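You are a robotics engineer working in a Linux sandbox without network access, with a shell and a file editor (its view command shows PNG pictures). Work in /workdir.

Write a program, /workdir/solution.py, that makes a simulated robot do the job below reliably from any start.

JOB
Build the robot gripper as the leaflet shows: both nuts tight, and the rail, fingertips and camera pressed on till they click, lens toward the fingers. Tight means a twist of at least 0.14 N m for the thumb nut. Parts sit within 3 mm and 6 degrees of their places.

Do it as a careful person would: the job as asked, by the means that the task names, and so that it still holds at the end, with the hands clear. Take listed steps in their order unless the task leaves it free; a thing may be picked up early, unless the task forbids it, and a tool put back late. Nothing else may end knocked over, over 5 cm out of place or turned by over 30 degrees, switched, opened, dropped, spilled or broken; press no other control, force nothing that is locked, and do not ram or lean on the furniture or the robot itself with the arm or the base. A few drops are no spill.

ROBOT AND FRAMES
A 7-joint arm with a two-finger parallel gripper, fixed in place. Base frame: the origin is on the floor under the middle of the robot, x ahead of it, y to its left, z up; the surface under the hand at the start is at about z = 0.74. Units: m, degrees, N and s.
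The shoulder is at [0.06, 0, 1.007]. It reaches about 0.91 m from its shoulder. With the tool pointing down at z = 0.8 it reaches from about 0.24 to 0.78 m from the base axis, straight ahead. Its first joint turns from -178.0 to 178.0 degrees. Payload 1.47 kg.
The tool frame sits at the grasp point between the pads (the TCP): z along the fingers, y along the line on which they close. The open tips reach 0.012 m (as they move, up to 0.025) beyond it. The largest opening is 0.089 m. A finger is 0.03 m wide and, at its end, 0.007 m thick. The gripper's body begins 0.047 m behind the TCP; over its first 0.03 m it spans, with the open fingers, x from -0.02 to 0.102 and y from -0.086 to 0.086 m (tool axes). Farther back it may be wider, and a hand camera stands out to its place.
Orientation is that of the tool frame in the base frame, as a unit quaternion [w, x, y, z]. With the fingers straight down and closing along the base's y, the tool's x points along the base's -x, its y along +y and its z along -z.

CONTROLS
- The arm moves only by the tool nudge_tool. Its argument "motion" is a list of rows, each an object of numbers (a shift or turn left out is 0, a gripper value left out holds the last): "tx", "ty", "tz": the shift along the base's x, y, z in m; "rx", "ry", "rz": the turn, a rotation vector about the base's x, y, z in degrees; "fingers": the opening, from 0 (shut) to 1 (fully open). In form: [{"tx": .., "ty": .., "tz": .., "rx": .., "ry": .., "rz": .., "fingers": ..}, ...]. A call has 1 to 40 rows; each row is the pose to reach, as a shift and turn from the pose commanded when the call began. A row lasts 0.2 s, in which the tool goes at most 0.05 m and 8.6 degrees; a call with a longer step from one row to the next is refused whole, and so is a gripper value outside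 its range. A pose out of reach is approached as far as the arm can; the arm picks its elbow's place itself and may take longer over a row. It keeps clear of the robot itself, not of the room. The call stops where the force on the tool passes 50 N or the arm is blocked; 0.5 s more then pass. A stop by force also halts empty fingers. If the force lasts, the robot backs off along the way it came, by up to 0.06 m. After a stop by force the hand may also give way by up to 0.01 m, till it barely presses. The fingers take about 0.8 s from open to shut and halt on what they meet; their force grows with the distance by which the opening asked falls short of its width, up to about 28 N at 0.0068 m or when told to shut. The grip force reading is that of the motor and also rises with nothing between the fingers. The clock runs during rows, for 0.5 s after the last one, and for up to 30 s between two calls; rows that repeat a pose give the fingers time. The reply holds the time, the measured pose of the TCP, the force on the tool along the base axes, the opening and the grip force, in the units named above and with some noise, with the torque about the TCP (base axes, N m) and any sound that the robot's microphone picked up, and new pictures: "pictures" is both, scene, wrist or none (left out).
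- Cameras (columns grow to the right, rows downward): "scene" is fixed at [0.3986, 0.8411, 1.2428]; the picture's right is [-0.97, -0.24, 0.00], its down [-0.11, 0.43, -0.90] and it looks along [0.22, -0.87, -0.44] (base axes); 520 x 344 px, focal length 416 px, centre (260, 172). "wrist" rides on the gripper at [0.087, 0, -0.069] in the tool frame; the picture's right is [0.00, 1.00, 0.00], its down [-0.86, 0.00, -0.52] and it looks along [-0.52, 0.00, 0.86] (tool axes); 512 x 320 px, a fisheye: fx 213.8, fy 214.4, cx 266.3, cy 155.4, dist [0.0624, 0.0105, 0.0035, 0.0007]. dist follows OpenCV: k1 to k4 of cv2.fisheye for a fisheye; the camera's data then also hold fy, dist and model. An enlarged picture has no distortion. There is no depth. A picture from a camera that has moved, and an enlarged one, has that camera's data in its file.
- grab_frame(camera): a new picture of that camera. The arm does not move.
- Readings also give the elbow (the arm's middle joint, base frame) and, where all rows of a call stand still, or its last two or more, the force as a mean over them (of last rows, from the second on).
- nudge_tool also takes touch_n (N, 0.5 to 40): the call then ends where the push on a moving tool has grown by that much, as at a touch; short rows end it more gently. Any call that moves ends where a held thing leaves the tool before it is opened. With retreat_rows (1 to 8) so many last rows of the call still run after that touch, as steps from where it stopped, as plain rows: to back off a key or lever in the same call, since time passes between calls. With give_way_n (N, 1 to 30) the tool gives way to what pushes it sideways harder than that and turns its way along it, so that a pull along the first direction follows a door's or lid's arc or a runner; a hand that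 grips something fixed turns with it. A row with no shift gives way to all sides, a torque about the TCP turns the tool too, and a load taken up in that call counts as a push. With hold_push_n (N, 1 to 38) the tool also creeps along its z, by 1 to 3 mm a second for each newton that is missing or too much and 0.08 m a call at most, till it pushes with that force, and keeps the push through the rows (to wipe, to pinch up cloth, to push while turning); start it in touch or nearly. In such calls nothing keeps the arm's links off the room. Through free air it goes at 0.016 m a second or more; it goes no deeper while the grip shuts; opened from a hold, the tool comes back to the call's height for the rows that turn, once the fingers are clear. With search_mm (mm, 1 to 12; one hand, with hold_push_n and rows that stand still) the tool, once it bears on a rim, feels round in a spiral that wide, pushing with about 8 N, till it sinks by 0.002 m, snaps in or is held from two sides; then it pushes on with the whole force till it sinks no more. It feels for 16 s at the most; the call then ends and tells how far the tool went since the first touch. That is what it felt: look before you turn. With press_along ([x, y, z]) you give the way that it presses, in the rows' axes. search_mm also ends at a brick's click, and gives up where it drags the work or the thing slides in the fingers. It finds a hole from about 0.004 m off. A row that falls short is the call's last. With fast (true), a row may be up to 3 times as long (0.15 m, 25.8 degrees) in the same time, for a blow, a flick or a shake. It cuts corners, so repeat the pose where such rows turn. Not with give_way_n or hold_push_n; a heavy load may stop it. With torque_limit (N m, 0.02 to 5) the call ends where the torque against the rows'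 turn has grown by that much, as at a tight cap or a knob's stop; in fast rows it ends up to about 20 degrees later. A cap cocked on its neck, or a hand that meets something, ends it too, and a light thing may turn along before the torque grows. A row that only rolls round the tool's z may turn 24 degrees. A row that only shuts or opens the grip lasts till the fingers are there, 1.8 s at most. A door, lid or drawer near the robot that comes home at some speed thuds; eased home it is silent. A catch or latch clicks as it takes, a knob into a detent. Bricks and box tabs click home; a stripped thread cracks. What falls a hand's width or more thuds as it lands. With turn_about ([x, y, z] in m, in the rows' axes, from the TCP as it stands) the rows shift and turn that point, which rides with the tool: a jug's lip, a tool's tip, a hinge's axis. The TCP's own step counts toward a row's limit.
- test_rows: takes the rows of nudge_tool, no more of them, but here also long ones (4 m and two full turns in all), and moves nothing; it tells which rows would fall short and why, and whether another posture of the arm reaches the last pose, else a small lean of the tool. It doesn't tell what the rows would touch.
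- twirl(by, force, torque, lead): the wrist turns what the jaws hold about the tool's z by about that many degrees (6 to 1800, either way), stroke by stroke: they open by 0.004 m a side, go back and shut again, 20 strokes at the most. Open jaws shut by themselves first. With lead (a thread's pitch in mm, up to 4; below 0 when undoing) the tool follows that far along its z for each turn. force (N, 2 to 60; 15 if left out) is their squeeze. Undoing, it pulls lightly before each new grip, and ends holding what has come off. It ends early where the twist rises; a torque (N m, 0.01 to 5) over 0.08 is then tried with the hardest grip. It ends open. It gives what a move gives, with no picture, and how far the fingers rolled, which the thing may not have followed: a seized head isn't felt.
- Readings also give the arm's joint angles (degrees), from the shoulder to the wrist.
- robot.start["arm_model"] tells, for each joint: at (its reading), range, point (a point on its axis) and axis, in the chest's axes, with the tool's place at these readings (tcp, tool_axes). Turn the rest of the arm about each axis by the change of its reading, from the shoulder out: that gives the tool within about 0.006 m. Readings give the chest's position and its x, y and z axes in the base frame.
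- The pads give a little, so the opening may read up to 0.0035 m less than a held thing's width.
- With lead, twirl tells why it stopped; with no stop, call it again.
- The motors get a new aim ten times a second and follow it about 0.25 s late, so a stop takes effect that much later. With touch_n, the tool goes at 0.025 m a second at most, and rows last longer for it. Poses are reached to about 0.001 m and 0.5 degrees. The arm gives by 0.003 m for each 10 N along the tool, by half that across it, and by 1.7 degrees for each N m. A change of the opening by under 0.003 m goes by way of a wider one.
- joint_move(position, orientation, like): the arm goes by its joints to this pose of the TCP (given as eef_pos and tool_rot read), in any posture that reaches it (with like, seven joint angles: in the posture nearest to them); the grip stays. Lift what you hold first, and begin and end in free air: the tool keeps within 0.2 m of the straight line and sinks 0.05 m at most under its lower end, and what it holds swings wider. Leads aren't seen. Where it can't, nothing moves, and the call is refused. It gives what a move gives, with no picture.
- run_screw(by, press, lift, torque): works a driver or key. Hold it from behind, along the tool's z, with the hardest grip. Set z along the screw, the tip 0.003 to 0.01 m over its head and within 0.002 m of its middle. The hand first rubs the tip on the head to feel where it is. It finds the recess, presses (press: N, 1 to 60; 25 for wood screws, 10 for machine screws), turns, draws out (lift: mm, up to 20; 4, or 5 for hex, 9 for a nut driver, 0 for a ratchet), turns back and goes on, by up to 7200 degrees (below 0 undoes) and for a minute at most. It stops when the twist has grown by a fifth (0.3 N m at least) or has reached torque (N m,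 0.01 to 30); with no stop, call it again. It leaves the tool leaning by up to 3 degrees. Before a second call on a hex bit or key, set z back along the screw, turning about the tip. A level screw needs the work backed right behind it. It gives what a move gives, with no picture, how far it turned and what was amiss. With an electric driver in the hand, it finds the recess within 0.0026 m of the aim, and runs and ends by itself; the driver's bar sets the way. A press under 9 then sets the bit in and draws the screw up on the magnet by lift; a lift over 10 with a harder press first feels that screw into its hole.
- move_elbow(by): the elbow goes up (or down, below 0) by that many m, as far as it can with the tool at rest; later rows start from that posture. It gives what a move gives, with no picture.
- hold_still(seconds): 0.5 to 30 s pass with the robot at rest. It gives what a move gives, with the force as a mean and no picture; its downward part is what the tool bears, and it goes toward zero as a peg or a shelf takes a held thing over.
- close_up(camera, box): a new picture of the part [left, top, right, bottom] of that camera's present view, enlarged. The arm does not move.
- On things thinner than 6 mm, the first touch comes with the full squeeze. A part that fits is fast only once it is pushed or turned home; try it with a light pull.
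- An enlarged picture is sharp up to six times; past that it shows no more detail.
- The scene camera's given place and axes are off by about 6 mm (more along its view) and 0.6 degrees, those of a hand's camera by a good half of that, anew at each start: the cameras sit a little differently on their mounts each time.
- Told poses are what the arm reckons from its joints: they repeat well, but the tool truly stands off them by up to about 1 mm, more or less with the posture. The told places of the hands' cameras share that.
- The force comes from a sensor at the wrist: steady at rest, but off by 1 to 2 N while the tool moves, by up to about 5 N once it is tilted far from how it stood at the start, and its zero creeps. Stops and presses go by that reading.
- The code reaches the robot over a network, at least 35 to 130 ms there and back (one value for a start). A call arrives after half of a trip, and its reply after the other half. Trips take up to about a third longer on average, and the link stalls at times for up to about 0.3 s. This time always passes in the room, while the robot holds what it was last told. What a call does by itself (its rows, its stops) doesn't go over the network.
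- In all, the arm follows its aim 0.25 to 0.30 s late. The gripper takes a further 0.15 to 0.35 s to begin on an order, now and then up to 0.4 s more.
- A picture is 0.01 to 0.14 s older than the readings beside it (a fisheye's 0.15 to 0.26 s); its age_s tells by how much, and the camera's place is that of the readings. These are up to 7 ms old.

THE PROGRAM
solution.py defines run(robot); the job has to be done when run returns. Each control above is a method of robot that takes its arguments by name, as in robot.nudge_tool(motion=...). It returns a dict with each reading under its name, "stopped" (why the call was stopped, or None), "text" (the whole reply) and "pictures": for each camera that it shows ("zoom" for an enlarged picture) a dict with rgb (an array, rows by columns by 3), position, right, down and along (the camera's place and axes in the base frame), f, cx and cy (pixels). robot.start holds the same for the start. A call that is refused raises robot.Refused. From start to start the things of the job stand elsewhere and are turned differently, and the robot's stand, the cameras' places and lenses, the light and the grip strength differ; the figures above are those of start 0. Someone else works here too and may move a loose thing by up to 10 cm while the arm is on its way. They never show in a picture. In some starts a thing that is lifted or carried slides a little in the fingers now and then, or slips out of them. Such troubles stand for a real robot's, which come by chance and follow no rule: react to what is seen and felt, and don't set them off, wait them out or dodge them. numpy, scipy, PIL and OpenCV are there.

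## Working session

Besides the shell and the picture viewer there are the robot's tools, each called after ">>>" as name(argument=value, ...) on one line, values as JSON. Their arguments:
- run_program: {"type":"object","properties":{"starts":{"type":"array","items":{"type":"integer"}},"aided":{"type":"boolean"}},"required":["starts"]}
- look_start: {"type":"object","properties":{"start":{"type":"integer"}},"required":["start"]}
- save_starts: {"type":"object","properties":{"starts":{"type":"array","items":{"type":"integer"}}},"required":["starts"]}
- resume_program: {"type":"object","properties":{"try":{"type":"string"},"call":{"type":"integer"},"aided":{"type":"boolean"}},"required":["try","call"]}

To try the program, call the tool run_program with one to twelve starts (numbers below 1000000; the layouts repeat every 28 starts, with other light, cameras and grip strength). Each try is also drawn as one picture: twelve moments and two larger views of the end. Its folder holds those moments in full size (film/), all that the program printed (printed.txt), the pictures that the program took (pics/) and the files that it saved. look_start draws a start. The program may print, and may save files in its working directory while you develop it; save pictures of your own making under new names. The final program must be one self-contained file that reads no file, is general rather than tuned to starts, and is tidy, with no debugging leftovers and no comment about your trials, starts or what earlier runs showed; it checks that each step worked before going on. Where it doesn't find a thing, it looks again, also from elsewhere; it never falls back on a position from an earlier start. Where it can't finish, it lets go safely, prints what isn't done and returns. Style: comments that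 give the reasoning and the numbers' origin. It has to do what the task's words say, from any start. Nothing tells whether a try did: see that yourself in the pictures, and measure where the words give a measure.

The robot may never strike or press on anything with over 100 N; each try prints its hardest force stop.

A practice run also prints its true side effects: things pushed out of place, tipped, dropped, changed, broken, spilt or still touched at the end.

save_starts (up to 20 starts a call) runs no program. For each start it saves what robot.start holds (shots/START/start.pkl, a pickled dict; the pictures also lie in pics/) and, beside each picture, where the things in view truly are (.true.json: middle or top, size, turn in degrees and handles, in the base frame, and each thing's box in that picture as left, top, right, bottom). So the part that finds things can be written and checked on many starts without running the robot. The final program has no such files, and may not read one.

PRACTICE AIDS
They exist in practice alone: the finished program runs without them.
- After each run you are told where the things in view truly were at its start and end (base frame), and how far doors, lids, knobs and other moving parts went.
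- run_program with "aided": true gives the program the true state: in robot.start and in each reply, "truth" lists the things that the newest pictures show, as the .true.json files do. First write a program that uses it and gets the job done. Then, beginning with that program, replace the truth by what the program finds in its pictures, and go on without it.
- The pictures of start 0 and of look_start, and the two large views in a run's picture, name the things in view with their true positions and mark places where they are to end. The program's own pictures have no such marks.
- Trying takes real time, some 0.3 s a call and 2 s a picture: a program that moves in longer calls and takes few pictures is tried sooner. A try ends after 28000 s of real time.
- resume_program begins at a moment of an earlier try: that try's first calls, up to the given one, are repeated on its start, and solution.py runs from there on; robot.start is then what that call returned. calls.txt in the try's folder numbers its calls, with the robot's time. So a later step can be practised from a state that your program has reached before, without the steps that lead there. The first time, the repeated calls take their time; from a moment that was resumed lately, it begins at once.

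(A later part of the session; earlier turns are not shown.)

```bash
cd /workdir && cat src/a_geom.py src/b_parts.py
```

```text
import collections
import functools
import itertools
import math
import re

import cv2
import numpy as np
from scipy.spatial import ConvexHull
from scipy.spatial.transform import Rotation

MM = 1e-3
UP = np.array([0.0, 0.0, 1.0])


# ---------------------------------------------------------------------------
# Rigid motions. A pose is a 4 x 4 matrix, in metres; angles are in degrees.
# ---------------------------------------------------------------------------

def pose(rot=None, at=(0, 0, 0)):
    T = np.eye(4)
    if rot is not None:
        T[:3, :3] = rot
    T[:3, 3] = at
    return T


def turn(axis, angle):
    c, s = math.cos(math.radians(angle)), math.sin(math.radians(angle))
    return np.array({'x': [[1, 0, 0], [0, c, -s], [0, s, c]],
                     'y': [[c, 0, s], [0, 1, 0], [-s, 0, c]],
                     'z': [[c, -s, 0], [s, c, 0], [0, 0, 1]]}[axis], float)


def inverse(T):
    return pose(T[:3, :3].T, -T[:3, :3].T @ T[:3, 3])


def apply(T, points):
    return np.asarray(points) @ T[:3, :3].T + T[:3, 3]


def shifted(T, by):
    return pose(T[:3, :3], T[:3, 3] + by)


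def raised(T, mm):
    return shifted(T, mm * MM * UP)


def rotvec(rot):
    return Rotation.from_matrix(rot).as_rotvec()


def twisted(T, step, about):
    """T shifted by step[:3] and turned by the rotation vector step[3:] about a point."""
    rot = Rotation.from_rotvec(step[3:]).as_matrix()
    return pose(rot @ T[:3, :3], rot @ (T[:3, 3] - about) + about + step[:3])


def angle_between(A, B):
    cosine = (np.trace(A[:3, :3].T @ B[:3, :3]) - 1) / 2
    return math.degrees(math.acos(min(1.0, max(-1.0, cosine))))


def heading(vector):
    return math.degrees(math.atan2(vector[1], vector[0]))


def unit(v):
    return v / (np.linalg.norm(v, axis=-1, keepdims=True) + 1e-12)


# ---------------------------------------------------------------------------
# Solids: unions of convex prisms, with prisms cut out of them. Sizes in mm.
# ---------------------------------------------------------------------------

def rect(width, depth, radius=0.0, at=(0, 0), steps=4):
    """Outline of a rectangle with round corners, counter-clockwise."""
    points = []
    for k, (sx, sy) in enumerate(((1, 1), (-1, 1), (-1, -1), (1, -1))):
        for a in np.radians(90 * k + np.linspace(0, 90, steps + 1 if radius else 1)):
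            p = (at[0] + sx * (width / 2 - radius) + radius * math.cos(a),
                 at[1] + sy * (depth / 2 - radius) + radius * math.sin(a))
            if not points or min(math.dist(p, points[-1]), math.dist(p, points[0])) > 1e-6:
                points.append(p)
    return points


def disc(diameter, at=(0, 0), steps=4):
    return rect(diameter, diameter, diameter / 2, at, steps)


class Prism:
    """A convex outline drawn out along an axis; without a colour it is a hollow."""
    AXES = {'z': (0, 1, 2), 'y': (0, 2, 1), 'x': (1, 2, 0)}

    def __init__(self, outline, low, high, colour=None, axis='z'):
        self.outline = np.array(outline, float) * MM
        self.low, self.high, self.colour = low * MM, high * MM, colour
        self.frame = np.eye(3)[list(self.AXES[axis])]
        self.sides = np.roll(self.outline, -1, 0) - self.outline
        self.normals = unit(self.sides[:, ::-1] * (1, -1))
        self.offsets = (self.normals * self.outline).sum(1)

    def contains(self, points):
        local = points @ self.frame.T
        inside = (local[:, 2] > self.low) & (local[:, 2] < self.high)
        inside[inside] = (local[inside, :2] @ self.normals.T < self.offsets).all(1)
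        return inside

    def corners(self):
        return np.vstack([np.c_[self.outline, np.full(len(self.outline), h)]
                          for h in (self.low, self.high)]) @ self.frame

    def edges(self):
        """Each edge as its two ends, the normals of its two faces, and whether it is rounded."""
        for i, (p, side, n) in enumerate(zip(self.outline, self.sides, self.normals)):
            before = self.normals[i - 1]
            yield np.array([(*p, self.low), (*p, self.high), (*before, 0), (*n, 0)]) @ self.frame, before @ n > 0.9
            for h, way in ((self.low, -1), (self.high, 1)):
                yield np.array([(*p, h), (*(p + side), h), (0, 0, way), (*n, 0)]) @ self.frame, False


class Solid:
    """A shape with what vision and planning need: edge points, surface points and a voxel grid."""

    def __init__(self, prisms, spacing=1.5, voxel=0.5):
        self.prisms, self.voxel = prisms, voxel * MM
        self.corners = np.vstack([p.corners() for p in prisms if p.colour])
        self.low, self.high = self.corners.min(0), self.corners.max(0)
        self.centre = (self.low + self.high) / 2
        self.radius = np.linalg.norm(self.high - self.low) / 2
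        self.sample_edges(spacing * MM)
        self.grid = None

    def material(self, points):
        """For each point the number of the prism that fills it, or -1."""
        which = np.full(len(points), -1)
        for k, prism in enumerate(self.prisms):
            which[prism.contains(points)] = k if prism.colour else -1
        return which

    def sample_edges(self, spacing):
        rows = []
        for prism in self.prisms:
            for (a, b, n1, n2), rounded in prism.edges():
                count = max(1, round(np.linalg.norm(b - a) / spacing))
                rows += [(*(a + (b - a) * (k + 0.5) / count), *unit(b - a), *n1, *n2, rounded)
                         for k in range(count)]
        rows = np.array(rows)
        # Two faces part the space round an edge into four wedges. It is a true
        # edge of the solid where one or three of them are filled.
        point, n1, n2 = rows[:, :3], rows[:, 6:9], rows[:, 9:12]
        outward, across = unit(n1 + n2), unit(n1 - n2)
        probes = (-outward, -across, across, outward)
        filled = np.stack([self.material(point + 0.05 * MM * way) >= 0 for way in probes], 1)
        keep = filled.sum(1) % 2 == 1
        self.points, self.tangents = point[keep], rows[keep, 3:6]
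        self.n1, self.n2, self.rounded, self.filled = n1[keep], n2[keep], rows[keep, 12] > 0, filled[keep]

    def facing(self, eye):
        """Which edge points face the eye (given in the solid's frame), and which of them are outline."""
        sight = eye - self.points
        wedge = 2 * ((sight * self.n1).sum(1) > 0) + ((sight * self.n2).sum(1) > 0)
        rows = np.arange(len(wedge))
        front = ~self.filled[rows, wedge]
        outline = front & ~self.filled[rows, 3 - wedge]
        return np.where(self.rounded, outline, front), outline

    def voxels(self):
        if self.grid is None:
            axes = [np.arange(a + self.voxel / 2, b, self.voxel) for a, b in zip(self.low, self.high)]
            grid = np.zeros([len(a) for a in axes], bool)
            for prism in self.prisms:
                order = prism.frame.argmax(1)
                u, v, w = (axes[k] for k in order)
                # Half a voxel is shaved off, so that a line of sight along a face stays free.
                shave = self.voxel * (0.5 if prism.colour else -0.5)
                plane = np.stack(np.meshgrid(u, v, indexing='ij'), -1)
                inside = (plane @ prism.normals.T < prism.offsets - shave).all(-1)
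                block = inside[..., None] & (w > prism.low + shave) & (w < prism.high - shave)
                grid[block.transpose(np.argsort(order))] = bool(prism.colour)
            self.grid = np.pad(grid, 1)
        return self.grid

    def occupies(self, points):
        grid = self.voxels()
        index = np.clip(((points - self.low) / self.voxel + 1).astype(int), 0, np.array(grid.shape) - 1)
        return grid[index[..., 0], index[..., 1], index[..., 2]]

    def hides(self, points, eye):
        """Which of the points (in the solid's frame) it hides from the eye."""
        way = unit(eye - points) + 1e-9
        a, b = (self.low - points) / way, (self.high - points) / way
        near = np.maximum(np.minimum(a, b).max(1), self.voxel)
        far = np.minimum(np.maximum(a, b).min(1), np.linalg.norm(eye - points, axis=1))
        hidden = far > near
        if hidden.any():
            along = near[hidden, None] + (far - near)[hidden, None] * np.linspace(0, 1, 28) ** 1.5
            hidden[hidden] = self.occupies(points[hidden, None] + along[..., None] * way[hidden, None]).any(1)
        return hidden


# ---------------------------------------------------------------------------
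# The kit. Sizes are in mm, measured in enlarged pictures. Each part's frame has
# its origin in the middle of its underside and stands as in the leaflet, with
# x along the rail and y toward the camera post.
# ---------------------------------------------------------------------------

def at(x=0.0, y=0.0, z=0.0, yaw=0.0):
    return pose(turn('z', yaw), np.array([x, y, z]) * MM)


class Grip:
    """Two opposite faces to hold: the axis across them, and the box (mm) that they bound, slanted about x."""

    def __init__(self, axis, x, y, z, cost=0.0, slant=0.0):
        box = np.array([(-v, v) if np.isscalar(v) else v for v in (x, y, z)]) * MM
        # In the grip's frame, as in the tool's, the fingers close along y.
        rot = {'x': turn('z', 90), 'y': np.eye(3), 'z': turn('x', 90)}[axis]
        self.frame, self.cost = pose(turn('x', slant) @ rot, box.mean(1)), cost
        self.size = np.abs(rot.T @ np.ptp(box, axis=1))


class Kind(Solid):
    """A kind of part. Its twins are the turns that leave it the same; lies is how it is laid out."""

    def __init__(self, name, prisms, grips=(), twins=(), lies=np.eye(3), **options):
        super().__init__(prisms, **options)
        self.name, self.colour, self.grips = name, prisms[0].colour, grips
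        self.twins, self.usual = [np.eye(4), *twins], self.resting(lies)

    def resting(self, rot):
        """The pose in which the part, so turned, stands on the plane z = 0 over the origin."""
        return pose(rot, (*-(rot @ self.centre)[:2], -(self.corners @ rot[2]).min()))

    def weight_at(self):
        return self.low + (np.argwhere(self.voxels()).mean(0) - 0.5) * self.voxel

    def steadiness(self, rot):
        """By how many degrees the part, standing so turned, may tilt before it falls over."""
        arms = (self.corners - self.weight_at) @ rot.T
        feet = arms[arms[:, 2] < arms[:, 2].min() + 0.15 * MM]
        margin = -ConvexHull(feet[:, :2], qhull_options='QJ').equations[:, 2].max()
        return math.degrees(math.atan2(margin, -arms[:, 2].min()))

    def rests(self):
        """The ways in which the part can stand or lie on a table, the usual one first."""
        found = [self.usual]
        for down in ConvexHull(self.corners).equations[:, :3]:
            rot = Rotation.align_vectors([-UP], [down])[0].as_matrix()
            known = any((rest @ twin)[2, :3] @ down < -0.998 for rest in found for twin in self.twins)
            if not known and self.steadiness(rot) > 3:
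                found.append(self.resting(rot))
        return found


HALF_TURN = [at(yaw=180)]
SIDES = (1, -1)


def peg(width, depth, middle, low, high, colour, chamfer=1.2):
    """An upright peg, and the four hollows that chamfer its end."""
    prisms = [Prism(rect(width, depth, 0, middle), low, high, colour)]
    for (axis, size, centre), s in itertools.product(zip('yx', (width, depth), middle), SIDES):
        side = centre + s * size / 2
        prisms.append(Prism([(side, high - chamfer), (side, high), (side - s * chamfer, high)][::s], -25, 25, axis=axis))
    return prisms


FOOT = Kind('foot', [
    Prism(rect(169.8, 110, 9.8), 2, 15.9, 'slate'),
    Prism(rect(140, 80), 0, 2, 'slate'),
    *(Prism(disc(6, (62 * s, 0)), 15.9, 31, 'pin') for s in SIDES)], twins=HALF_TURN, spacing=2.5)
HOUSING = Kind('housing', [
    Prism(rect(149.65, 25.8, 12.9, steps=6), 0, 5.75, 'blue'),
    Prism(rect(49.75, 46.7, 2.8), 0, 35.75, 'blue'),
    Prism(rect(25.9, 43.9, 1, (0, 31.95)), 0, 23.7, 'blue'),
    Prism(rect(28.8, 34.7), 6, 35.75),
    Prism(rect(16.6, 12.4, 0, (0, 44)), 6, 23.7),
    *(Prism(disc(6.9, (62 * s, 0)), 0, 5.75) for s in SIDES)],
    [Grip('x', 24.9, 20, (8, 35.7)), Grip('y', 22, 23.4, (25, 35.7), 0.3), Grip('x', 13, (25, 53), (0, 23.7), 1),
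     Grip('y', (28, 62), 12.9, (0, 5.7), 2), Grip('y', (-62, -28), 12.9, (0, 5.7), 2)], spacing=2)
NUT = Kind('nut', [
    Prism(disc(21.5, steps=6), 3.6, 13.5, 'brass'),
    Prism(disc(16.3, steps=6), 0, 3.6, 'brass'),
    Prism(disc(6.7), 0, 13.5)],
    [Grip('y', 2, 10.9, (3.6, 13.5)), Grip('z', 6, 6, (0, 13.7), 0.5)],
    [at(yaw=a) for a in range(15, 360, 15)])
SERVO = Kind('servo', [
    Prism(rect(28, 34), 0, 39.6, 'black'),
    *peg(6.1, 10, (0, 0), 39.6, 53.2, 'brass')],
    [Grip('x', 14, 17, (0, 39.6)), Grip('y', 14, 17, (0, 39.6))], HALF_TURN)
RAIL = Kind('rail', [
    Prism(rect(183.75, 47.2, 2.9), 0, 9.55, 'steel'),
    *(Prism(rect(61.8, 47.2, 3.1, (60.98 * s, 0)), 9.55, 15.5, 'steel') for s in SIDES),
    Prism(rect(171.1, 31), 9.55, 15.5),
    Prism(rect(28.75, 34.7), 0, 9.55)],
    [Grip('y', 28, 23.6, (0, 9.5)), Grip('y', (33, 88), 23.6, (0, 15.5), 2), Grip('y', (-88, -33), 23.6, (0, 15.5), 2)],
    HALF_TURN, spacing=2.5)
CRANK = Kind('crank', [
    Prism(rect(17.8, 53.9, 8.9, steps=5), 0, 9.5, 'red'),
    Prism(rect(6.5, 10.45), 0, 9.5),
    *(Prism(disc(5, (0, 18 * s)), 9.5, 19.9, 'pin') for s in SIDES)],
    [Grip('x', 8.9, 18, (0, 9.5)), Grip('y', 2, 27, (0, 9.5), 1)], HALF_TURN)
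SLIDER = Kind('slider', [
    Prism(rect(48, 30.1, 2), 0, 9.75, 'white'),
    Prism(rect(28, 30.1, 2, (10, 0)), 9.75, 27.75, 'white'),
    Prism(rect(14.6, 20.5, 0, (10, 0)), 10, 27.75),
    Prism(disc(5, (-16, 8)), 9.75, 20.1, 'pin')],
    [Grip('y', (-2, 22), 15, (0, 27.7)), Grip('x', (-4, 24), 13, (11, 27.7), 0.5), Grip('x', 24, 13, (0, 9.7), 0.5),
     Grip('z', (-2, 22), 14, (0, 27.8), 0.5)])
LINK = Kind('link', [
    Prism(rect(59, 12.9, 6.45, steps=5), 0, 7.6, 'yellow'),
    *(Prism(disc(6.15, (23 * s, 0)), 0, 7.6) for s in SIDES)],
    [Grip('y', 23, 6.45, (0, 7.6)), Grip('x', 29.5, 2, (0, 7.6), 1)],
    HALF_TURN + [pose(turn(axis, 180), (0, 0, 7.6 * MM)) for axis in 'xy'])
FINGER = Kind('finger', [
    Prism([(-10.5, 17.9), (10.8, 17.9), (10.6, 38.7), (-4.5, 65.1), (-21.9, 65.1), (-21.4, 56.6)],
          -9.9, 9.9, 'orange', 'y'),
    Prism(rect(14, 19.8), 0, 17.9, 'orange'),
    *peg(8.1, 14, (-13, 0), 65.1, 84, 'orange')],
    [Grip('x', (-17, -9), 7, (66, 83)), Grip('x', 7, 9.9, (0, 17), 0.3), Grip('y', (-13, 3), 9.9, (30, 62))],
    lies=turn('x', 90))
FINGERTIP = Kind('fingertip', [
    Prism(rect(17.8, 23.9, 2.1), 0, 31.5, 'black'),
    Prism(rect(8.7, 14.6), 0, 18)],
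    [Grip('x', 8.9, 10, (0, 31.5)), Grip('y', 7, 12, (0, 31.5)), Grip('z', 8, 11, (0, 31.5), 0.5)], HALF_TURN)
POST = Kind('post', [
    Prism(rect(16, 12), 0, 49.5, 'green'),
    Prism([(-6, 49.5), (6, 49.5), (20, 81.5), (8, 81.5)], -8, 8, 'green', 'x'),
    *peg(10, 8.1, (0, 14), 81.5, 93.8, 'green')],
    [Grip('x', 8, (6, 15), (66, 81)), Grip('x', 8, 6, (22, 49), 0.3), Grip('x', 5, (10, 18), (82.5, 93), 0.6),
     Grip('y', 5, (10, 18), (82.5, 93), 0.8), Grip('y', 8, 6, (10, 46), 0.8),
     Grip('y', 8, (1.5, 12.5), (51, 80), 0.8, slant=-23.6)])
CAMERA = Kind('camera', [
    Prism(rect(41.6, 24, 4), 0, 30.1, 'grey'),
    Prism(disc(17.7, (0, 17.6)), -17.8, -12, 'black', 'y'),
    Prism(rect(10.6, 8.7), 0, 12)],
    [Grip('x', 20.8, 8, (0, 30)), Grip('y', 7, (-17.8, 12), (11, 24), 1.5), Grip('z', 18, 10, (0, 30.1), 0.5)])

# What stands on the table besides: the post's rack, and the leaflet, which leans back from its lower edge.
RACK = Kind('rack', [
    Prism(rect(200, 60, 5), 0, 16, 'wood'),
    *(Prism(rect(15, 21, 0, (x, 0)), 4, 16) for x in (-50, 20))], spacing=2.5)
LEAFLET = Kind('leaflet', [Prism([(0, 0), (3, 0), (135, 264), (132, 264)], -210, 210, 'paper', 'x')],
               spacing=6, voxel=2)
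POST_IN_RACK = at(75, 0, 4)
```

```bash
cd /workdir && cat src/c_view.py src/e_arm.py
```

```text
# ---------------------------------------------------------------------------
# Pictures, and fitting a solid's edges to them
# ---------------------------------------------------------------------------

# The hand camera in the tool frame as the data sheet gives it: right, down, along, place.
NOMINAL_MOUNT = pose(np.array([[0, 1, 0], [-0.8559, 0, -0.5172], [-0.5172, 0, 0.8559]]).T, (0.0868, 0, -0.0688))


class View:
    """An enlarged (distortion-free) picture of the hand camera, taken with the TCP at a given place."""

    def __init__(self, picture, tcp, mount):
        # A picture's axes are given to more places than the tool's own reading.
        axes = Rotation.from_matrix(np.c_[picture['right'], picture['down'], picture['along']]).as_matrix()
        self.tool = pose(axes @ NOMINAL_MOUNT[:3, :3].T, tcp)
        self.f, self.middle = picture['f'], np.array([picture['cx'], picture['cy']]) - 0.5
        self.size = np.array(picture['rgb'].shape[1::-1])
        # On a logarithmic scale an edge is as strong in shadow as in full light.
        self.log = np.log(picture['rgb'].astype(np.float32) + 12)
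        self.blurred = {}
        self.place(mount)

    def place(self, mount):
        self.camera = self.tool @ mount
        self.eye = self.camera[:3, 3]

    def project(self, points):
        local = (points - self.eye) @ self.camera[:3, :3]
        depth = np.maximum(local[..., 2:], 0.01)
        return local[..., :2] / depth * self.f + self.middle

    def sight(self, pixels):
        rays = (np.asarray(pixels, float) - self.middle) / self.f
        return np.concatenate([rays, np.ones_like(rays[..., :1])], -1) @ self.camera[:3, :3].T

    def onto(self, pixels, height):
        way = self.sight(pixels)
        return self.eye + way * (height - self.eye[2]) / np.minimum(way[..., 2:], -0.05)

    def within(self, pixels, margin=3):
        return ((pixels > margin) & (pixels < self.size - 1 - margin)).all(-1)

    def smooth(self, sigma):
        if sigma not in self.blurred:
            self.blurred[sigma] = cv2.GaussianBlur(self.log, (0, 0), sigma)
        return self.blurred[sigma]


def lookup(image, pixels):
    flat = pixels.reshape(-1, pixels.shape[-2], 2).astype(np.float32)
    values = cv2.remap(image, flat, None, cv2.INTER_LINEAR, borderMode=cv2.BORDER_REPLICATE)
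    return values.reshape(pixels.shape[:-1] + image.shape[2:])


def contrast(step):
    """The size of a step in log colour. A change of hue counts more: shadows and gloss have little."""
    grey = step.mean(-1, keepdims=True)
    return np.sqrt(grey[..., 0] ** 2 + 2.0 * ((step - grey) ** 2).sum(-1))


def seen_edges(view, group, motion, others):
    """The edge points of a moved group that the view should show, with their directions and worth.

    The points are given as they stood before the motion. An outline is worth more than an edge
    between two faces of one colour, which the light may hide.
    """
    placed = [(solid, motion @ T) for solid, T in group]
    rows = []
    for (solid, T), (_, before) in zip(placed, group):
        front, outline = solid.facing(apply(inverse(T), view.eye))
        front &= view.within(view.project(apply(T, solid.points)))
        rows.append(np.c_[apply(before, solid.points[front]), solid.tangents[front] @ before[:3, :3].T,
                          np.where(outline[front], 1.0, 0.4)])
    rows = np.vstack(rows)
    for solid, T in [*placed, *others]:
        back = inverse(T)
        rows = rows[~solid.hides(apply(back @ motion, rows[:, :3]), apply(back, view.eye))]
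    return rows[:, :3], rows[:, 3:6], rows[:, 6]


def match_edges(view, points, tangents, reach):
    """Look across each projected edge point, up to reach (m) either way, for the picture's edge.

    Returns how far off it lies (m), along which direction in space, and a weight for its clearness.
    """
    pixels = view.project(points)
    along = view.project(points + MM * tangents) - pixels
    scale = view.f / np.linalg.norm(points - view.eye, axis=1)
    side_on = np.linalg.norm(along, axis=1) / (scale * MM)
    along = unit(along)
    normal = along[:, ::-1] * (1, -1)
    span = max(2.5, reach * np.median(scale))
    stride = max(0.5, span / 16)
    offsets = np.arange(-math.ceil(span / stride) - 2, math.ceil(span / stride) + 3) * stride
    image = view.smooth(1.0 if stride < 1.5 else 2.0)
    line = pixels[:, None] + offsets[:, None] * normal[:, None]
    profile = sum(lookup(image, line + k * along[:, None]) for k in (-2, 0, 2)) / 3
    slope = contrast(profile[:, 2:] - profile[:, :-2]) / (2 * min(stride, 1.5))
    left, mid, right = slope[:, :-2], slope[:, 1:-1], slope[:, 2:]
    offsets = offsets[2:-2]
    peak = (mid >= left) & (mid > right)
    merit = peak * mid / (mid + 0.03) * np.exp(-(offsets / span) ** 2)
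    rows, best = np.arange(len(points)), merit.argmax(1)
    a, b, c = left[rows, best], mid[rows, best], right[rows, best]
    offset = offsets[best] + stride * np.clip((a - c) / np.minimum(2 * (a - 2 * b + c), -1e-9), -0.5, 0.5)
    # Picture grain alone makes slopes of about 0.006 a pixel.
    weight = peak[rows, best] * np.clip((b - 0.006) / 0.02, 0, 1) * np.clip(side_on * 3 - 0.5, 0, 1)
    across = np.c_[normal, -(normal * (pixels - view.middle)).sum(1) / view.f] @ view.camera[:3, :3].T
    depth = (points - view.eye) @ view.camera[:3, 2]
    return offset * depth / view.f / np.linalg.norm(across, axis=1), unit(across), weight


Fit = collections.namedtuple('Fit', 'motion share count')
UNITS = np.repeat([MM, math.radians(1)], 3)
FINE = (2, 1.2, 0.8, 0.5, 0.5)


def fit(views, group, frame, doubt, reaches, others=()):
    """Move a rigid group of (solid, pose) pairs till its edges lie on those of the pictures.

    doubt says how far the group may be off, along (mm) and about (degrees) the axes of frame.
    reaches (mm) say how far each round looks for the edges. Returns the motion, and the share and
    the number of the edge points that the pictures bear out.
    """
    about, axes = frame[:3, 3], np.kron(np.eye(2), frame[:3, :3])
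    prior = axes @ np.diag((np.array(doubt) * UNITS) ** -2.0) @ axes.T
    motion, total, since = np.eye(4), np.zeros(6), math.inf
    size = max(np.linalg.norm(apply(T, solid.centre) - about) + solid.radius for solid, T in group)
    for reach in np.array(reaches) * MM:
        if since > 2 * MM:
            seen, since = [seen_edges(view, group, motion, others) for view in views], 0
        normal, slope, borne, count = prior.copy(), -prior @ total, 0, 0
        for view, (points, tangents, worth) in zip(views, seen):
            if len(points) < 4:
                continue
            points = apply(motion, points)
            off, across, weight = match_edges(view, points, tangents @ motion[:3, :3].T, reach)
            pixel = np.linalg.norm(points - view.eye, axis=1) / view.f
            borne += worth @ ((np.abs(off) < np.maximum(0.4 * MM, pixel)) * np.minimum(1, 2 * weight))
            count += worth.sum()
            # An edge is found to about 0.1 mm, but neighbours err alike, so a picture counts as 60 points.
            weight = weight / (1 + (off / np.maximum(0.4 * reach, pixel)) ** 2) ** 2
            weight *= min(1, 60 / len(points)) / np.maximum(0.1 * MM, 0.4 * pixel) ** 2
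            rows = np.c_[across, np.cross(points - about, across)]
            normal += rows.T @ (rows * weight[:, None])
            slope += rows.T @ (weight * off)
        step = np.linalg.solve(normal, slope)
        motion, total, about = twisted(motion, step, about), total + step, about + step[:3]
        since += np.linalg.norm(step[:3]) + size * np.linalg.norm(step[3:])
    return Fit(motion, borne / max(count, 1), borne)


def wide_fit(views, group, frame, doubt, others=()):
    """A fit that may have far to go. Edges that run side by side can trap it, so a poor one starts anew from around."""
    reaches = (max(3, 1.2 * max(doubt[:3])), 3, *FINE)
    best = fit(views, group, frame, doubt, reaches, others)
    for step in np.vstack([np.diag(doubt), -np.diag(doubt)]):
        if best.share < 0.88 and np.abs(step).max() >= 2:
            start = frame @ twisted(np.eye(4), 1.5 * step * UNITS, np.zeros(3)) @ inverse(frame)
            result = fit(views, [(solid, start @ T) for solid, T in group], start @ frame, doubt, reaches, others)
            if result.share > best.share + 0.04 and result.count > best.count:
                best = result._replace(motion=result.motion @ start)
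    return best


# ---------------------------------------------------------------------------
# The arm: reach, paths, and the calls that move it
# ---------------------------------------------------------------------------

SHOULDER = np.array([0.06, 0.0, 1.007])
DOWN = np.diag([1.0, -1.0, -1.0])
# From the arm model: the wrist's bend lies 0.247 m behind the TCP and 0.076 m
# aside, the forearm is 0.351 m long, and with the upper arm it spans 0.649 m.
HAND_LENGTH, WRIST_OFFSET, FOREARM, ARM_SPAN = 0.247, 0.076, 0.351, 0.649


def wrist_of(tools):
    """Where the wrist's bend stands for these tool poses, with its offset turned to the shoulder."""
    axis = tools[..., :3, 2]
    back = tools[..., :3, 3] - HAND_LENGTH * axis
    home = SHOULDER - back
    return back + WRIST_OFFSET * unit(home - (home * axis).sum(-1, keepdims=True) * axis)


def spare_reach(tools):
    """By how much the arm could stretch further; below zero the pose is out of reach."""
    return ARM_SPAN - np.linalg.norm(wrist_of(tools) - SHOULDER, axis=-1)


def polar(tools):
    """Tool poses as bearing, radius, height, lean outward, lean sideways and roll.

    The bearing is about the first joint's angle and the roll about the last one's, negated,
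    so a straight line in these numbers keeps both joints within their range.
    """
    x, y, z = np.moveaxis(tools[..., :3, 3] - SHOULDER * (1, 1, 0), -1, 0)
    bearing = np.arctan2(y, x)
    local = Rotation.from_rotvec(-bearing[..., None] * UP).as_matrix() @ tools[..., :3, :3]
    axis = local[..., 2]
    lean = unit(axis[..., :2]) * np.arccos(np.clip(-axis[..., 2:], -1, 1))
    level = Rotation.from_rotvec(np.stack([-lean[..., 1], lean[..., 0], 0 * x], -1)).as_matrix() @ local
    roll = np.arctan2(level[..., 1, 0], level[..., 0, 0])
    return np.stack([np.degrees(bearing), np.hypot(x, y), z,
                     *np.moveaxis(np.degrees(lean), -1, 0), np.degrees(roll)], -1)


def from_polar(numbers):
    bearing, radius, height, outward, sideways, roll = numbers
    lean = Rotation.from_rotvec([sideways, -outward, 0], degrees=True).as_matrix()
    spin = turn('z', bearing)
    return pose(spin @ lean @ turn('z', roll) @ DOWN, spin @ (radius, 0, height) + SHOULDER * (1, 1, 0))


def between(A, B, share):
    step = np.r_[B[:3, 3] - A[:3, 3], rotvec(B[:3, :3] @ A[:3, :3].T)]
    return twisted(A, step * share, A[:3, 3])


def paced(path, pace):
    """Poses along a path, one for each row, with a soft start and stop; pace 1 is 0.047 m or 8 degrees a row."""
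    lengths = [max(np.linalg.norm(B[:3, 3] - A[:3, 3]) / 0.047, angle_between(A, B) / 8.0, 1e-6)
               for A, B in zip(path, path[1:])]
    marks = np.r_[0, np.cumsum(lengths)]
    for count in itertools.count(1):
        k = np.arange(count)
        steps = np.minimum(pace, np.minimum(0.35 * (k + 1), 0.1 + 0.35 * k[::-1]))
        if steps.sum() >= marks[-1]:
            break
    places = np.interp(np.cumsum(steps) / steps.sum() * marks[-1], marks, np.arange(len(path)))
    legs = np.minimum(places.astype(int), len(path) - 2)
    return [between(path[k], path[k + 1], at - k) for k, at in zip(legs, places)]


def fisheye_pixels(picture, local):
    """Pixels of the hand camera's full picture for points in its own frame."""
    aside = np.linalg.norm(local[..., :2], axis=-1, keepdims=True) + 1e-9
    angle = np.arctan2(aside, local[..., 2:])
    bent = angle * (1 + sum(k * angle ** (2 * n + 2) for n, k in enumerate(picture['dist'])))
    return local[..., :2] / aside * bent * (picture['f'], picture['fy']) + (picture['cx'], picture['cy'])


class Trouble(Exception):
    """Something did not go as planned; the text says what."""


class Arm:
    """The robot's controls, in terms of tool poses."""

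    def __init__(self, robot):
        self.robot, self.lens = robot, robot.start['pictures']['wrist']
        self.mount, self.sounds = NOMINAL_MOUNT, []
        self.note(robot.start)

    def note(self, reply, aim=None):
        w, x, y, z = reply['tool_rot']
        self.reply, self.gap = reply, reply['finger_gap']
        self.tool = pose(Rotation.from_quat([x, y, z, w]).as_matrix(), reply['eef_pos'])
        self.sounds += re.findall('snap|pop', str(reply.get('heard')))
        # Rows count from the commanded place, which the joints' steps miss by up to 0.7 mm. It isn't told,
        # so it is reckoned along, and taken from the reading after anything but a plain move.
        self.aim = self.tool[:3, 3].copy()
        if aim is not None and not reply['stopped'] and math.dist(aim, self.aim) < 1.5 * MM:
            self.aim += 0.75 * (aim - self.aim)
        return reply

    def call(self, control, aim=None, **arguments):
        try:
            return self.note(getattr(self.robot, control)(**arguments), aim)
        except self.robot.Refused as refusal:
            raise Trouble(f'{control} was refused ({refusal})') from refusal

    def aimed(self):
        return pose(self.tool[:3, :3], self.aim)

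    def numbers(self):
        """The present pose in polar numbers, with the roll unwrapped to suit the last joint."""
        numbers = polar(self.tool)
        numbers[5] -= 360 * round((numbers[5] + self.reply['joint angles'][6]) / 360)
        return numbers

    def nudge(self, poses, gap=None, **options):
        rows = []
        for T in poses:
            values = np.r_[T[:3, 3] - self.aim, np.degrees(rotvec(T[:3, :3] @ self.tool[:3, :3].T))]
            rows.append(dict(zip(('tx', 'ty', 'tz', 'rx', 'ry', 'rz'), map(float, values))))
            if gap is not None:
                rows[-1]['fingers'] = float(np.clip(gap / FULL_GAP, 0, 1))
        return self.call('nudge_tool', poses[-1][:3, 3], motion=rows, **options)

    def follow(self, path, gap=None, pace=1.0, **options):
        """Go along a path from the present pose. True if nothing stopped the arm."""
        poses = paced([self.aimed(), *path], pace)
        return not any(self.nudge(poses[k:k + 40], gap, **options)['stopped'] for k in range(0, len(poses), 40))

    def creep(self, path, touch, step=3.0):
        """Go along a path in rows of step (mm) till the push grows by touch (N). True if it did.

        A stop takes 0.25 s and the arm gives 0.3 mm a newton, so the push overshoots by 4 N for each mm of step.
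        """
        return not self.follow(path, pace=step / 47, touch_n=touch)

    def grip(self, gap):
        self.nudge([self.aimed()], gap)

    def feel(self, push, reach):
        """Bear down and feel round in a spiral of this reach (mm) for the way in, then push on (N)."""
        self.nudge([self.aimed()] * 3, hold_push_n=push, press_along=[0, 0, -1], search_mm=reach)

    def raise_elbow(self):
        """Clearances are reckoned with the elbow up, from where it drifts as the third joint shows."""
        if abs(self.reply['joint angles'][2]) > 25:
            self.call('move_elbow', by=0.2)

    def look(self, points, least=86):
        """An enlarged picture that holds these points. 86 px is the box that is enlarged six times."""
        pixels = fisheye_pixels(self.lens, apply(inverse(self.tool @ self.mount), points))
        height, width = self.lens['rgb'].shape[:2]
        low, high = np.clip([pixels.min(0), pixels.max(0)], 0, (width, height))
        half = min(max(least, *(high - low)), height) / 2
        x, y = np.clip((low + high) / 2, half, (width - half, height - half))
        return self.zoom([x - half, y - half, x + half, y + half])

    def zoom(self, box):
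        picture = self.robot.close_up(camera='wrist', box=[int(round(v)) for v in box])['pictures']['zoom']
        view = View(picture, self.tool[:3, 3], self.mount)
        self.tool = view.tool
        return view
```

```bash
cd /workdir && cat src/j_scene.py src/k_plan.py
```

```text
# ---------------------------------------------------------------------------
# What is where on the table
# ---------------------------------------------------------------------------

KIT = {FOOT: 1, RACK: 1, RAIL: 1, HOUSING: 1, FINGER: 2, LINK: 2, CRANK: 1, POST: 1, SERVO: 1, SLIDER: 2,
       CAMERA: 1, FINGERTIP: 2, NUT: 2}
# Large things are sought first, so that small ones of a like colour aren't sought within them.
# Kinds of one tier compete for what they both resemble.
TIERS = ((FOOT, RACK), (RAIL, HOUSING, FINGER, LINK, CRANK, POST, SERVO), (SLIDER, CAMERA, FINGERTIP, NUT))
# True parts score about 0.75 to 0.95, and things that only resemble them about 0.5.
SURE = 0.62
# From close by, 0.75 to 1 of a part's edges are borne out, and about 0.3 where it is not.
SEEN = 0.58


class Thing:
    def __init__(self, kind, T):
        self.kind, self.pose, self.built = kind, T, False
        # Whether it lies flat on a surface of known height, and the grasps of it that have failed.
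        self.level, self.failed = True, []
        # While it is held: its pose in the tool frame and the fingers' gap.
        self.hold = self.width = None

    @property
    def middle(self):
        return apply(self.pose, self.kind.centre)

    @property
    def corners(self):
        return apply(self.pose, self.kind.corners)


class Scene:
    """The things on the table, and the looking that keeps their places true."""

    def __init__(self, arm, pictures):
        self.arm, self.table = arm, Table(pictures)
        self.things, self.held, self.green, self.calibrated = [], None, None, False
        # Where things were last known to be that are now missing.
        self.hints = np.zeros((0, 3))
        # Places that seemed bare, but where a part could not be set down.
        self.blocked = []
        self.cells = np.array(list(itertools.product(np.arange(0, 1.05, 0.02), np.arange(-1, 1, 0.02), [TABLE_Z])))

    def of(self, kind):
        return [thing for thing in self.things if thing.kind is kind]

    def shapes(self, *without):
        if self.held:
            self.held.pose = self.arm.tool @ self.held.hold
        return [(thing.kind, thing.pose) for thing in self.things if thing not in without]

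    def relief(self, *without):
        return Relief(self.shapes(self.held, *without), self.table)

    def missing(self):
        return [kind for kind, count in KIT.items() if len(self.of(kind)) < count]

    def loose(self):
        return [thing for thing in self.things if thing.kind.grips and not thing.built and thing is not self.held]

    def around(self, *things):
        """All that may hide these things from the hand camera."""
        return [(hand_shadow(self.arm.gap), self.arm.tool), *self.shapes(*things)]

    def travel(self, goal, gap=None):
        """Go to a pose in free air, round and over the things. The gap is set on the way."""
        arm, held = self.arm, self.held
        load = apply(held.hold, held.kind.points[::4]) if held else np.zeros((0, 3))
        for _ in range(2):
            arm.raise_elbow()
            path = self.relief().route(arm.numbers(), goal, max(arm.gap, gap or 0), load)
            if path is None:
                raise Trouble('there is no free way for the hand')
            arrived = arm.follow(path, gap, 0.8 if held else 1.0)
            self.check_hold(path)
            if not arrived:
                raise Trouble(f'the arm was {arm.reply["stopped"]}')
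            if math.dist(arm.tool[:3, 3], goal[:3, 3]) < 0.004 and angle_between(arm.tool, goal) < 2:
                return
        raise Trouble('the arm fell short of its goal')

    def check_hold(self, path=()):
        """Make sure that a held part is still there; if not, it lies near the last stretch of the path."""
        arm, held = self.arm, self.held
        if held and (arm.gap < held.width - 0.0045 or 'left the tool' in str(arm.reply['stopped'])):
            trail = [(T @ held.hold)[:3, 3] for T in [arm.tool, *path] if math.dist(T[:3, 3], arm.tool[:3, 3]) < 0.08]
            self.lose(held, trail)
            raise Trouble(f'the {held.kind.name} left the fingers')

    def locate(self, thing):
        """Measure a loose thing's pose from where the hand hovers. If it isn't there, it counts as missing."""
        kind = thing.kind
        view = self.arm.look(thing.corners, 130)
        longest = np.argmax((kind.high - kind.low) * np.linalg.norm(thing.pose[:2, :3], axis=0))
        frame = pose(turn('z', heading(thing.pose[:3, longest])), thing.middle)
        spin = 0.02 if kind is NUT and abs(thing.pose[2, 2]) > 0.9 else 5
        doubt = (4, 4, 0.02, 0.02, 0.02, spin) if thing.level else (3, 3, 1.5, 4, 4, spin)
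        result = wide_fit([view], [(kind, thing.pose)], frame, doubt, self.around(thing))
        if result.share < SEEN:
            self.lose(thing, [thing.middle])
            raise Trouble(f'the {kind.name} is not where it was')
        thing.pose = result.motion @ thing.pose

    def lose(self, thing, places):
        self.things.remove(thing)
        self.hints = np.vstack([self.hints, places])
        if thing is self.held:
            self.held = None

    def scan(self, view):
        return Scan(view, self.green, self.arm.gap)

    def floor(self, point):
        """The height at which a loose part would lie here: on the table, the foot or the rack."""
        for thing in self.of(FOOT) + self.of(RACK):
            plate = thing.kind.prisms[0]
            if plate.contains(apply(inverse(thing.pose), [[*point[:2], thing.pose[2, 3] + 5 * MM]]))[0]:
                return thing.pose[2, 3] + plate.high
        return TABLE_Z if self.table.inside(point) > 0.025 else None

    def candidates(self, scans, kind, any_way):
        if kind is POST and self.of(RACK):
            # The rack hides the post's lower end, so the post is sought in its slot first.
            slots = [self.of(RACK)[0].pose @ POST_IN_RACK @ at(yaw=yaw) for yaw in (0, 180)]
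            poses = [settled([s.view for s in scans], POST, T, self.shapes(), 1, (3, 2, 1.5))[0] for T in slots]
            found = [(merit(scans, POST, T, self.shapes()), T) for T in poses]
            if max(score for score, _ in found) > SURE:
                return found
        rests = kind.rests if any_way and kind not in (FOOT, RACK) else [kind.usual]
        return sightings(scans, kind, rests, self.shapes(), self.floor)

    def detect(self, scans, any_way):
        """Add those of the missing things that the scans show: laid out as usual, or lying in any way."""
        for tier in TIERS:
            found = [(score, Thing(kind, T)) for kind in tier if kind in self.missing()
                     for score, T in self.candidates(scans, kind, any_way)]
            for score, new in sorted(found, key=lambda f: -f[0]):
                free = all(np.linalg.norm(new.middle - thing.middle) > 0.014 for thing in self.things)
                if score > SURE and free and new.kind in self.missing():
                    self.things.append(new)

    def overview(self, interest):
        """Take a picture from high up, from where it shows most of the cells of interest; they count less after it."""
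        arm, here = self.arm, self.arm.numbers()
        middle = np.array([arm.lens['cx'], 105])
        best = []
        # Leaning by 18 degrees, the upper part of the camera's picture looks straight down from 0.3 m.
        for bearing, (radius, lean) in itertools.product(range(-84, 85, 6), ((0.3, 18), (0.42, 18), (0.55, 18), (0.67, 20), (0.7, 28))):
            tool = from_polar((bearing, radius, 0.978, lean, 0, 0))
            if self.table.inside(apply(tool, [[0, 0, 0], [0.108, 0, -0.06]]), walls_only=True).min() > 0.11:
                pixels = fisheye_pixels(arm.lens, apply(inverse(tool @ arm.mount), self.cells))
                shown = np.clip((92 - np.abs(pixels - middle + (0, 8)).max(1)) / 20, 0, 1)
                way = abs(bearing - here[0]) / 60 + abs(radius - here[1])
                best.append((interest @ shown / (1 + 0.35 * way), tool, shown))
        _, tool, shown = max(best, key=lambda b: b[0])
        interest *= 1 - 0.9 * shown
        self.travel(tool, None if self.held else FULL_GAP)
        if not self.calibrated:
            x = arm.lens['cx']
            mount, share = mount_from_fingers([arm.zoom([x + a, 165, x + a + 120, 285]) for a in (-140, 20)], arm.gap)
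            if share > 0.8:
                arm.mount, self.calibrated = mount, True
        return arm.zoom([*(middle - 105), *(middle + 105)])

    def open_cells(self):
        """The cells where a part could lie within the arm's reach."""
        radius = np.linalg.norm((self.cells - SHOULDER)[:, :2], axis=1)
        free = (self.table.inside(self.cells) > 0.03) & (radius > 0.22) & (radius < 0.9)
        for leaflet in self.of(LEAFLET):
            x, y, _ = apply(inverse(leaflet.pose), self.cells).T
            free &= (np.abs(x) > 0.21) | (y < 0)
        return free

    def survey(self):
        """Find all the things, looking on from other places while any is missing."""
        # Parts are seldom laid out at the very edge, so that is looked at last.
        interest = np.clip(self.table.inside(self.cells) / 0.15, 0.2, 1) ** 2
        views = []
        for _ in range(24):
            wanted = interest * self.open_cells()
            views.append(self.overview(wanted))
            interest = np.where(self.open_cells(), wanted, interest)
            if wanted.sum() < 0.3 * self.open_cells().sum() and self.calibrated:
                self.green = green_of(views)
                for view in views:
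                    view.place(self.arm.mount)
                scans = [self.scan(view) for view in views]
                self.table.widen(table_points(scans))
                self.things = [Thing(LEAFLET, T) for T in leaflet_places(scans)]
                self.detect(scans, any_way=False)
                if len(views) > 14:
                    self.detect(scans, any_way=True)
                if not self.missing() and (self.of(LEAFLET) or len(views) > 14):
                    return

    def search(self):
        """Look for the missing things, first where they were last and then ever further away."""
        hints = self.hints if len(self.hints) else self.arm.tool[None, :3, 3]
        distance = np.linalg.norm(self.cells[:, None, :2] - hints[:, :2], axis=2).min(1)
        interest = self.open_cells() * (np.exp(-(distance / 0.09) ** 2) + 0.03 / (1 + (distance / 0.2) ** 2))
        scans = []
        while self.missing() and len(scans) < 12:
            scans.append(self.scan(self.overview(interest)))
            self.review(scans[-1])
            self.detect(scans[-3:], any_way=True)
        self.hints = self.hints[:0]

    def review(self, scan):
        """Strike out loose things where the scan shows bare table in their place."""
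        for thing in self.loose():
            _, bare, whole = scan.fill(thing.kind, thing.pose)[0]
            if whole > 60 and bare > 0.3 * whole:
                self.lose(thing, [thing.middle])


# ---------------------------------------------------------------------------
# Planning a part's way to its seat: at once, or set down for a better hold
# ---------------------------------------------------------------------------

# What it costs to set a part down and take it anew, in the units of the grasps' costs.
REGRASP = 3.0

# The tool's pose and opening at the part, the part's pose in the tool frame, and the width held. The part goes
# to a stop on the table or, without one, to its seat; twin is the like turn in which it arrives there.
Move = collections.namedtuple('Move', 'cost thing tool opening hold width stop twin')
# The shut fingers' pose behind a part, and the pull that brings it nearer.
Drag = collections.namedtuple('Drag', 'cost thing tool pull')


def move_of(cost, thing, here, grasp, stop=None, twin=None):
    return Move(cost, thing, here.tool(grasp), here.opening(grasp), inverse(here.grasps.tools[grasp]),
                here.grasps.widths[grasp], stop, twin)


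def stop_costs(kind):
    """The cost of setting a part down in each of its rests; one that topples easily costs more."""
    return np.array([REGRASP + 8 / kind.steadiness(rest[:3, :3]) for rest in kind.rests])


def onward_costs(kind, seated):
    """For each rest and each grasp: what the way on to the seat costs once the part is lifted from that rest."""
    lying, own = np.array(lying_ways_of(kind)), grasps_of(kind).costs
    onward = np.tile(seated, (len(lying), 1))
    for _ in range(3):
        through = lying + (stop_costs(kind) + (own + lying + onward).min(1))[:, None]
        onward = np.array([np.minimum(seated, np.delete(through, k, 0).min(0)) for k in range(len(lying))])
    return onward


def free_spots(scene, relief, thing):
    """Bare places for a part, well within reach: roomy ones near its way to the foot first."""
    cells = scene.cells[scene.open_cells() & (scene.table.inside(scene.cells) > thing.kind.radius + 0.03)]
    grid, step = relief.maps[8]
    room = cv2.distanceTransform((grid < TABLE_Z + MM).astype(np.uint8), cv2.DIST_L2, 5) * step * MM
    room = room[tuple(((cells[:, :2] - relief.CORNER) / (step * MM)).astype(int).T)] - thing.kind.radius
    radius = np.linalg.norm((cells - SHOULDER)[:, :2], axis=1)
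    way = sum(np.linalg.norm((cells - other.middle)[:, :2], axis=1) for other in (thing, *scene.of(FOOT)))
    cost = way + 12 * np.maximum(0, 0.05 - room) + 5 * np.maximum(0, np.abs(radius - 0.46) - 0.08)
    spots = []
    for k in np.argsort(cost):
        if room[k] > 0.004 and 0.28 < radius[k] < 0.68 and all(math.dist(cells[k], p) > 0.07 for p in spots + scene.blocked):
            spots.append(cells[k])
    return spots


def staged_moves(scene, relief, thing, here, seated):
    """Moves that set the part down where it can be taken for its seat, or at least nearer to that."""
    kind, own = thing.kind, here.grasps.costs
    lying, onward = np.array(lying_ways_of(kind)), onward_costs(kind, seated)
    hopes = (own + here.costs.min(0) + lying).min(1) + stop_costs(kind) + (own + lying + onward).min(1)
    best, spots = math.inf, free_spots(scene, relief, thing)[:14]
    for k in np.argsort(hopes):
        useful = np.isfinite(lying[k]) & (np.isfinite(here.costs.min(0)) | np.isfinite(onward[k]))
        upright = sum(np.allclose(kind.rests[k][2, :3], (kind.rests[k] @ twin)[2, :3], atol=0.01) for twin in kind.twins)
        for count, spot in enumerate(spots):
            if hopes[k] + 0.4 * count >= best:
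                break
            for yaw in np.arange(0, 360 / upright, 30) + heading(spot - SHOULDER):
                T = pose(turn('z', yaw), spot) @ kind.rests[k]
                stop = Stance(kind, T, relief, only=useful)
                grasps, costs = best_grasps([here, stop], limit=best - stop_costs(kind)[k])
                if len(grasps):
                    cost = costs[0] + stop_costs(kind)[k] + 0.1 * count
                    _, further = best_grasps([stop], onward[k], limit=best - cost)
                    if len(further):
                        best = cost + further[0]
                        yield move_of(best, thing, here, grasps[0], stop.place(grasps[0]))


def stances_of(thing, relief):
    """The ways to take a part where it is: first square to it, then ever more askew."""
    grasps = grasps_of(thing.kind)
    for skews in ((0,), (12, -12), (24, -24)):
        here = Stance(thing.kind, thing.pose, relief, skews=skews)
        for tool in thing.failed:
            like = ((grasps.tools[:, :3, :3] * tool[:3, :3]).sum((1, 2)) > 2.9)
            here.costs += 2.0 * (like & (np.linalg.norm(grasps.tools[:, :3, 3] - tool[:3, 3], axis=1) < 0.008))
        here.test(np.flatnonzero(np.isfinite(here.costs.min(0))))
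        yield here


def can_take(thing, relief):
    return any(len(best_grasps([Stance(thing.kind, thing.pose, relief, skews=(skew,))])[0]) for skew in (0, 12, -12))


def plan_move(scene, thing, seat, lean, haste=0.0, ahead=None):
    """The next move for a part, or None. Haste makes a further stop dearer.

    With ahead, the shapes that will be built before its turn comes, the part is only moved to a stop.
    """
    kind, relief = thing.kind, scene.relief(thing)
    later = Relief(scene.shapes(thing) + ahead, scene.table) if ahead else relief
    there = Stance(kind, seat, later, lean)
    there.test(np.flatnonzero(np.isfinite(there.costs.min(0))))
    for here in stances_of(thing, relief):
        grasps, costs = best_grasps([here, there]) if ahead is None and not here.skews.any() else ([], [])
        moves = [move_of(cost - haste, thing, here, grasp, twin=inverse(seat) @ there.place(grasp))
                 for grasp, cost in zip(grasps, costs)]
        least = (here.grasps.costs + here.costs.min(0)).min() + (there.grasps.costs + there.costs.min(0)).min()
        if not moves or moves[0].cost > least + REGRASP:
            moves += staged_moves(scene, later, thing, here, there.costs.min(0))
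        if moves:
            return min(moves, key=lambda move: move.cost)
    return None


def plan_drag(scene, thing):
    """A pull that brings a part 25 mm or more nearer, with the shut fingers behind it or in its hole; or None."""
    kind, relief = thing.kind, scene.relief(thing)
    weight, body = apply(thing.pose, kind.weight_at), apply(thing.pose, kind.points[::3])
    fingers = box_points([np.add(box, [(-2, 2)] * 3) for box in hand_boxes(0)[0]], 3)
    corner, radius = np.array([-0.016, 0, tip_reach(0)]), math.dist(weight[:2], SHOULDER[:2])
    marks, drags = np.arange(0, 0.16, 0.003)[:, None], []
    for veer, facing, lean in itertools.product(range(-60, 61, 15), (0, 0.5, 1), (0, 15, 30, 38, 46, 54)):
        outward = heading(weight - SHOULDER)
        pull = -turn('z', outward + veer)[:, 0]
        rot = turn('z', outward + facing * veer) @ turn('y', -lean) @ DOWN
        first = pose(rot, np.r_[weight[:2], TABLE_Z + 0.0025] - rot @ corner)
        for back in marks[:, 0]:
            tool = shifted(first, -back * pull)
            if not kind.occupies(apply(inverse(thing.pose) @ tool, fingers)).any():
                break
        tools = np.array([shifted(tool, way) for way in marks * pull])
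        free = np.isfinite(strain(tools)) & (relief.spare(tools, 0, 0) > MM)
        free &= relief.above(body + (marks * pull)[:, None], 8) > -0.002
        if free[0]:
            length = marks[np.argmin(np.r_[free, False]) - 1, 0]
            # With the tool upright the arm reaches 0.72 m from its shoulder; to 0.66 m is near enough.
            gain = radius - max(0.66, math.dist((weight + length * pull)[:2], SHOULDER[:2]))
            if gain > 0.025:
                length = min(length, 0.015 + (radius - 0.66) / math.cos(math.radians(veer)))
                drags.append(Drag(strain(tool[None])[0] + abs(veer) / 60 - 60 * gain, thing, tool, length * pull))
    return min(drags, key=lambda drag: drag.cost, default=None)


def plan_rest(scene, thing):
    """A place on the table for a part as it is held now, or None."""
    kind, relief = thing.kind, scene.relief(thing)
    width, found = round(thing.width, 3), []
    rests = [(rest @ twin, cost + (rest is not kind.usual)) for rest, cost in zip(kind.rests, stop_costs(kind))
             for twin in kind.twins[:4] if lean_of(rest @ twin @ inverse(thing.hold)) < MOST_LEAN + 5]
    for (count, spot), (rest, cost) in itertools.product(enumerate(free_spots(scene, relief, thing)[:10]), rests):
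        places = np.array([pose(turn('z', yaw), spot) @ rest for yaw in range(0, 360, 30)])
        tools = places @ inverse(thing.hold)
        # After a slide the fingers may reach lower than the part; a fall of 5 mm does it no harm.
        costs = strain(tools) + np.where(relief.spare(tools, width, width + PLAY) > -0.005, cost + 0.2 * count, np.inf)
        found += [(cost, place) for cost, place in zip(costs, places) if cost < np.inf]
    return min(found, key=lambda f: f[0], default=(0, None))[1]
```

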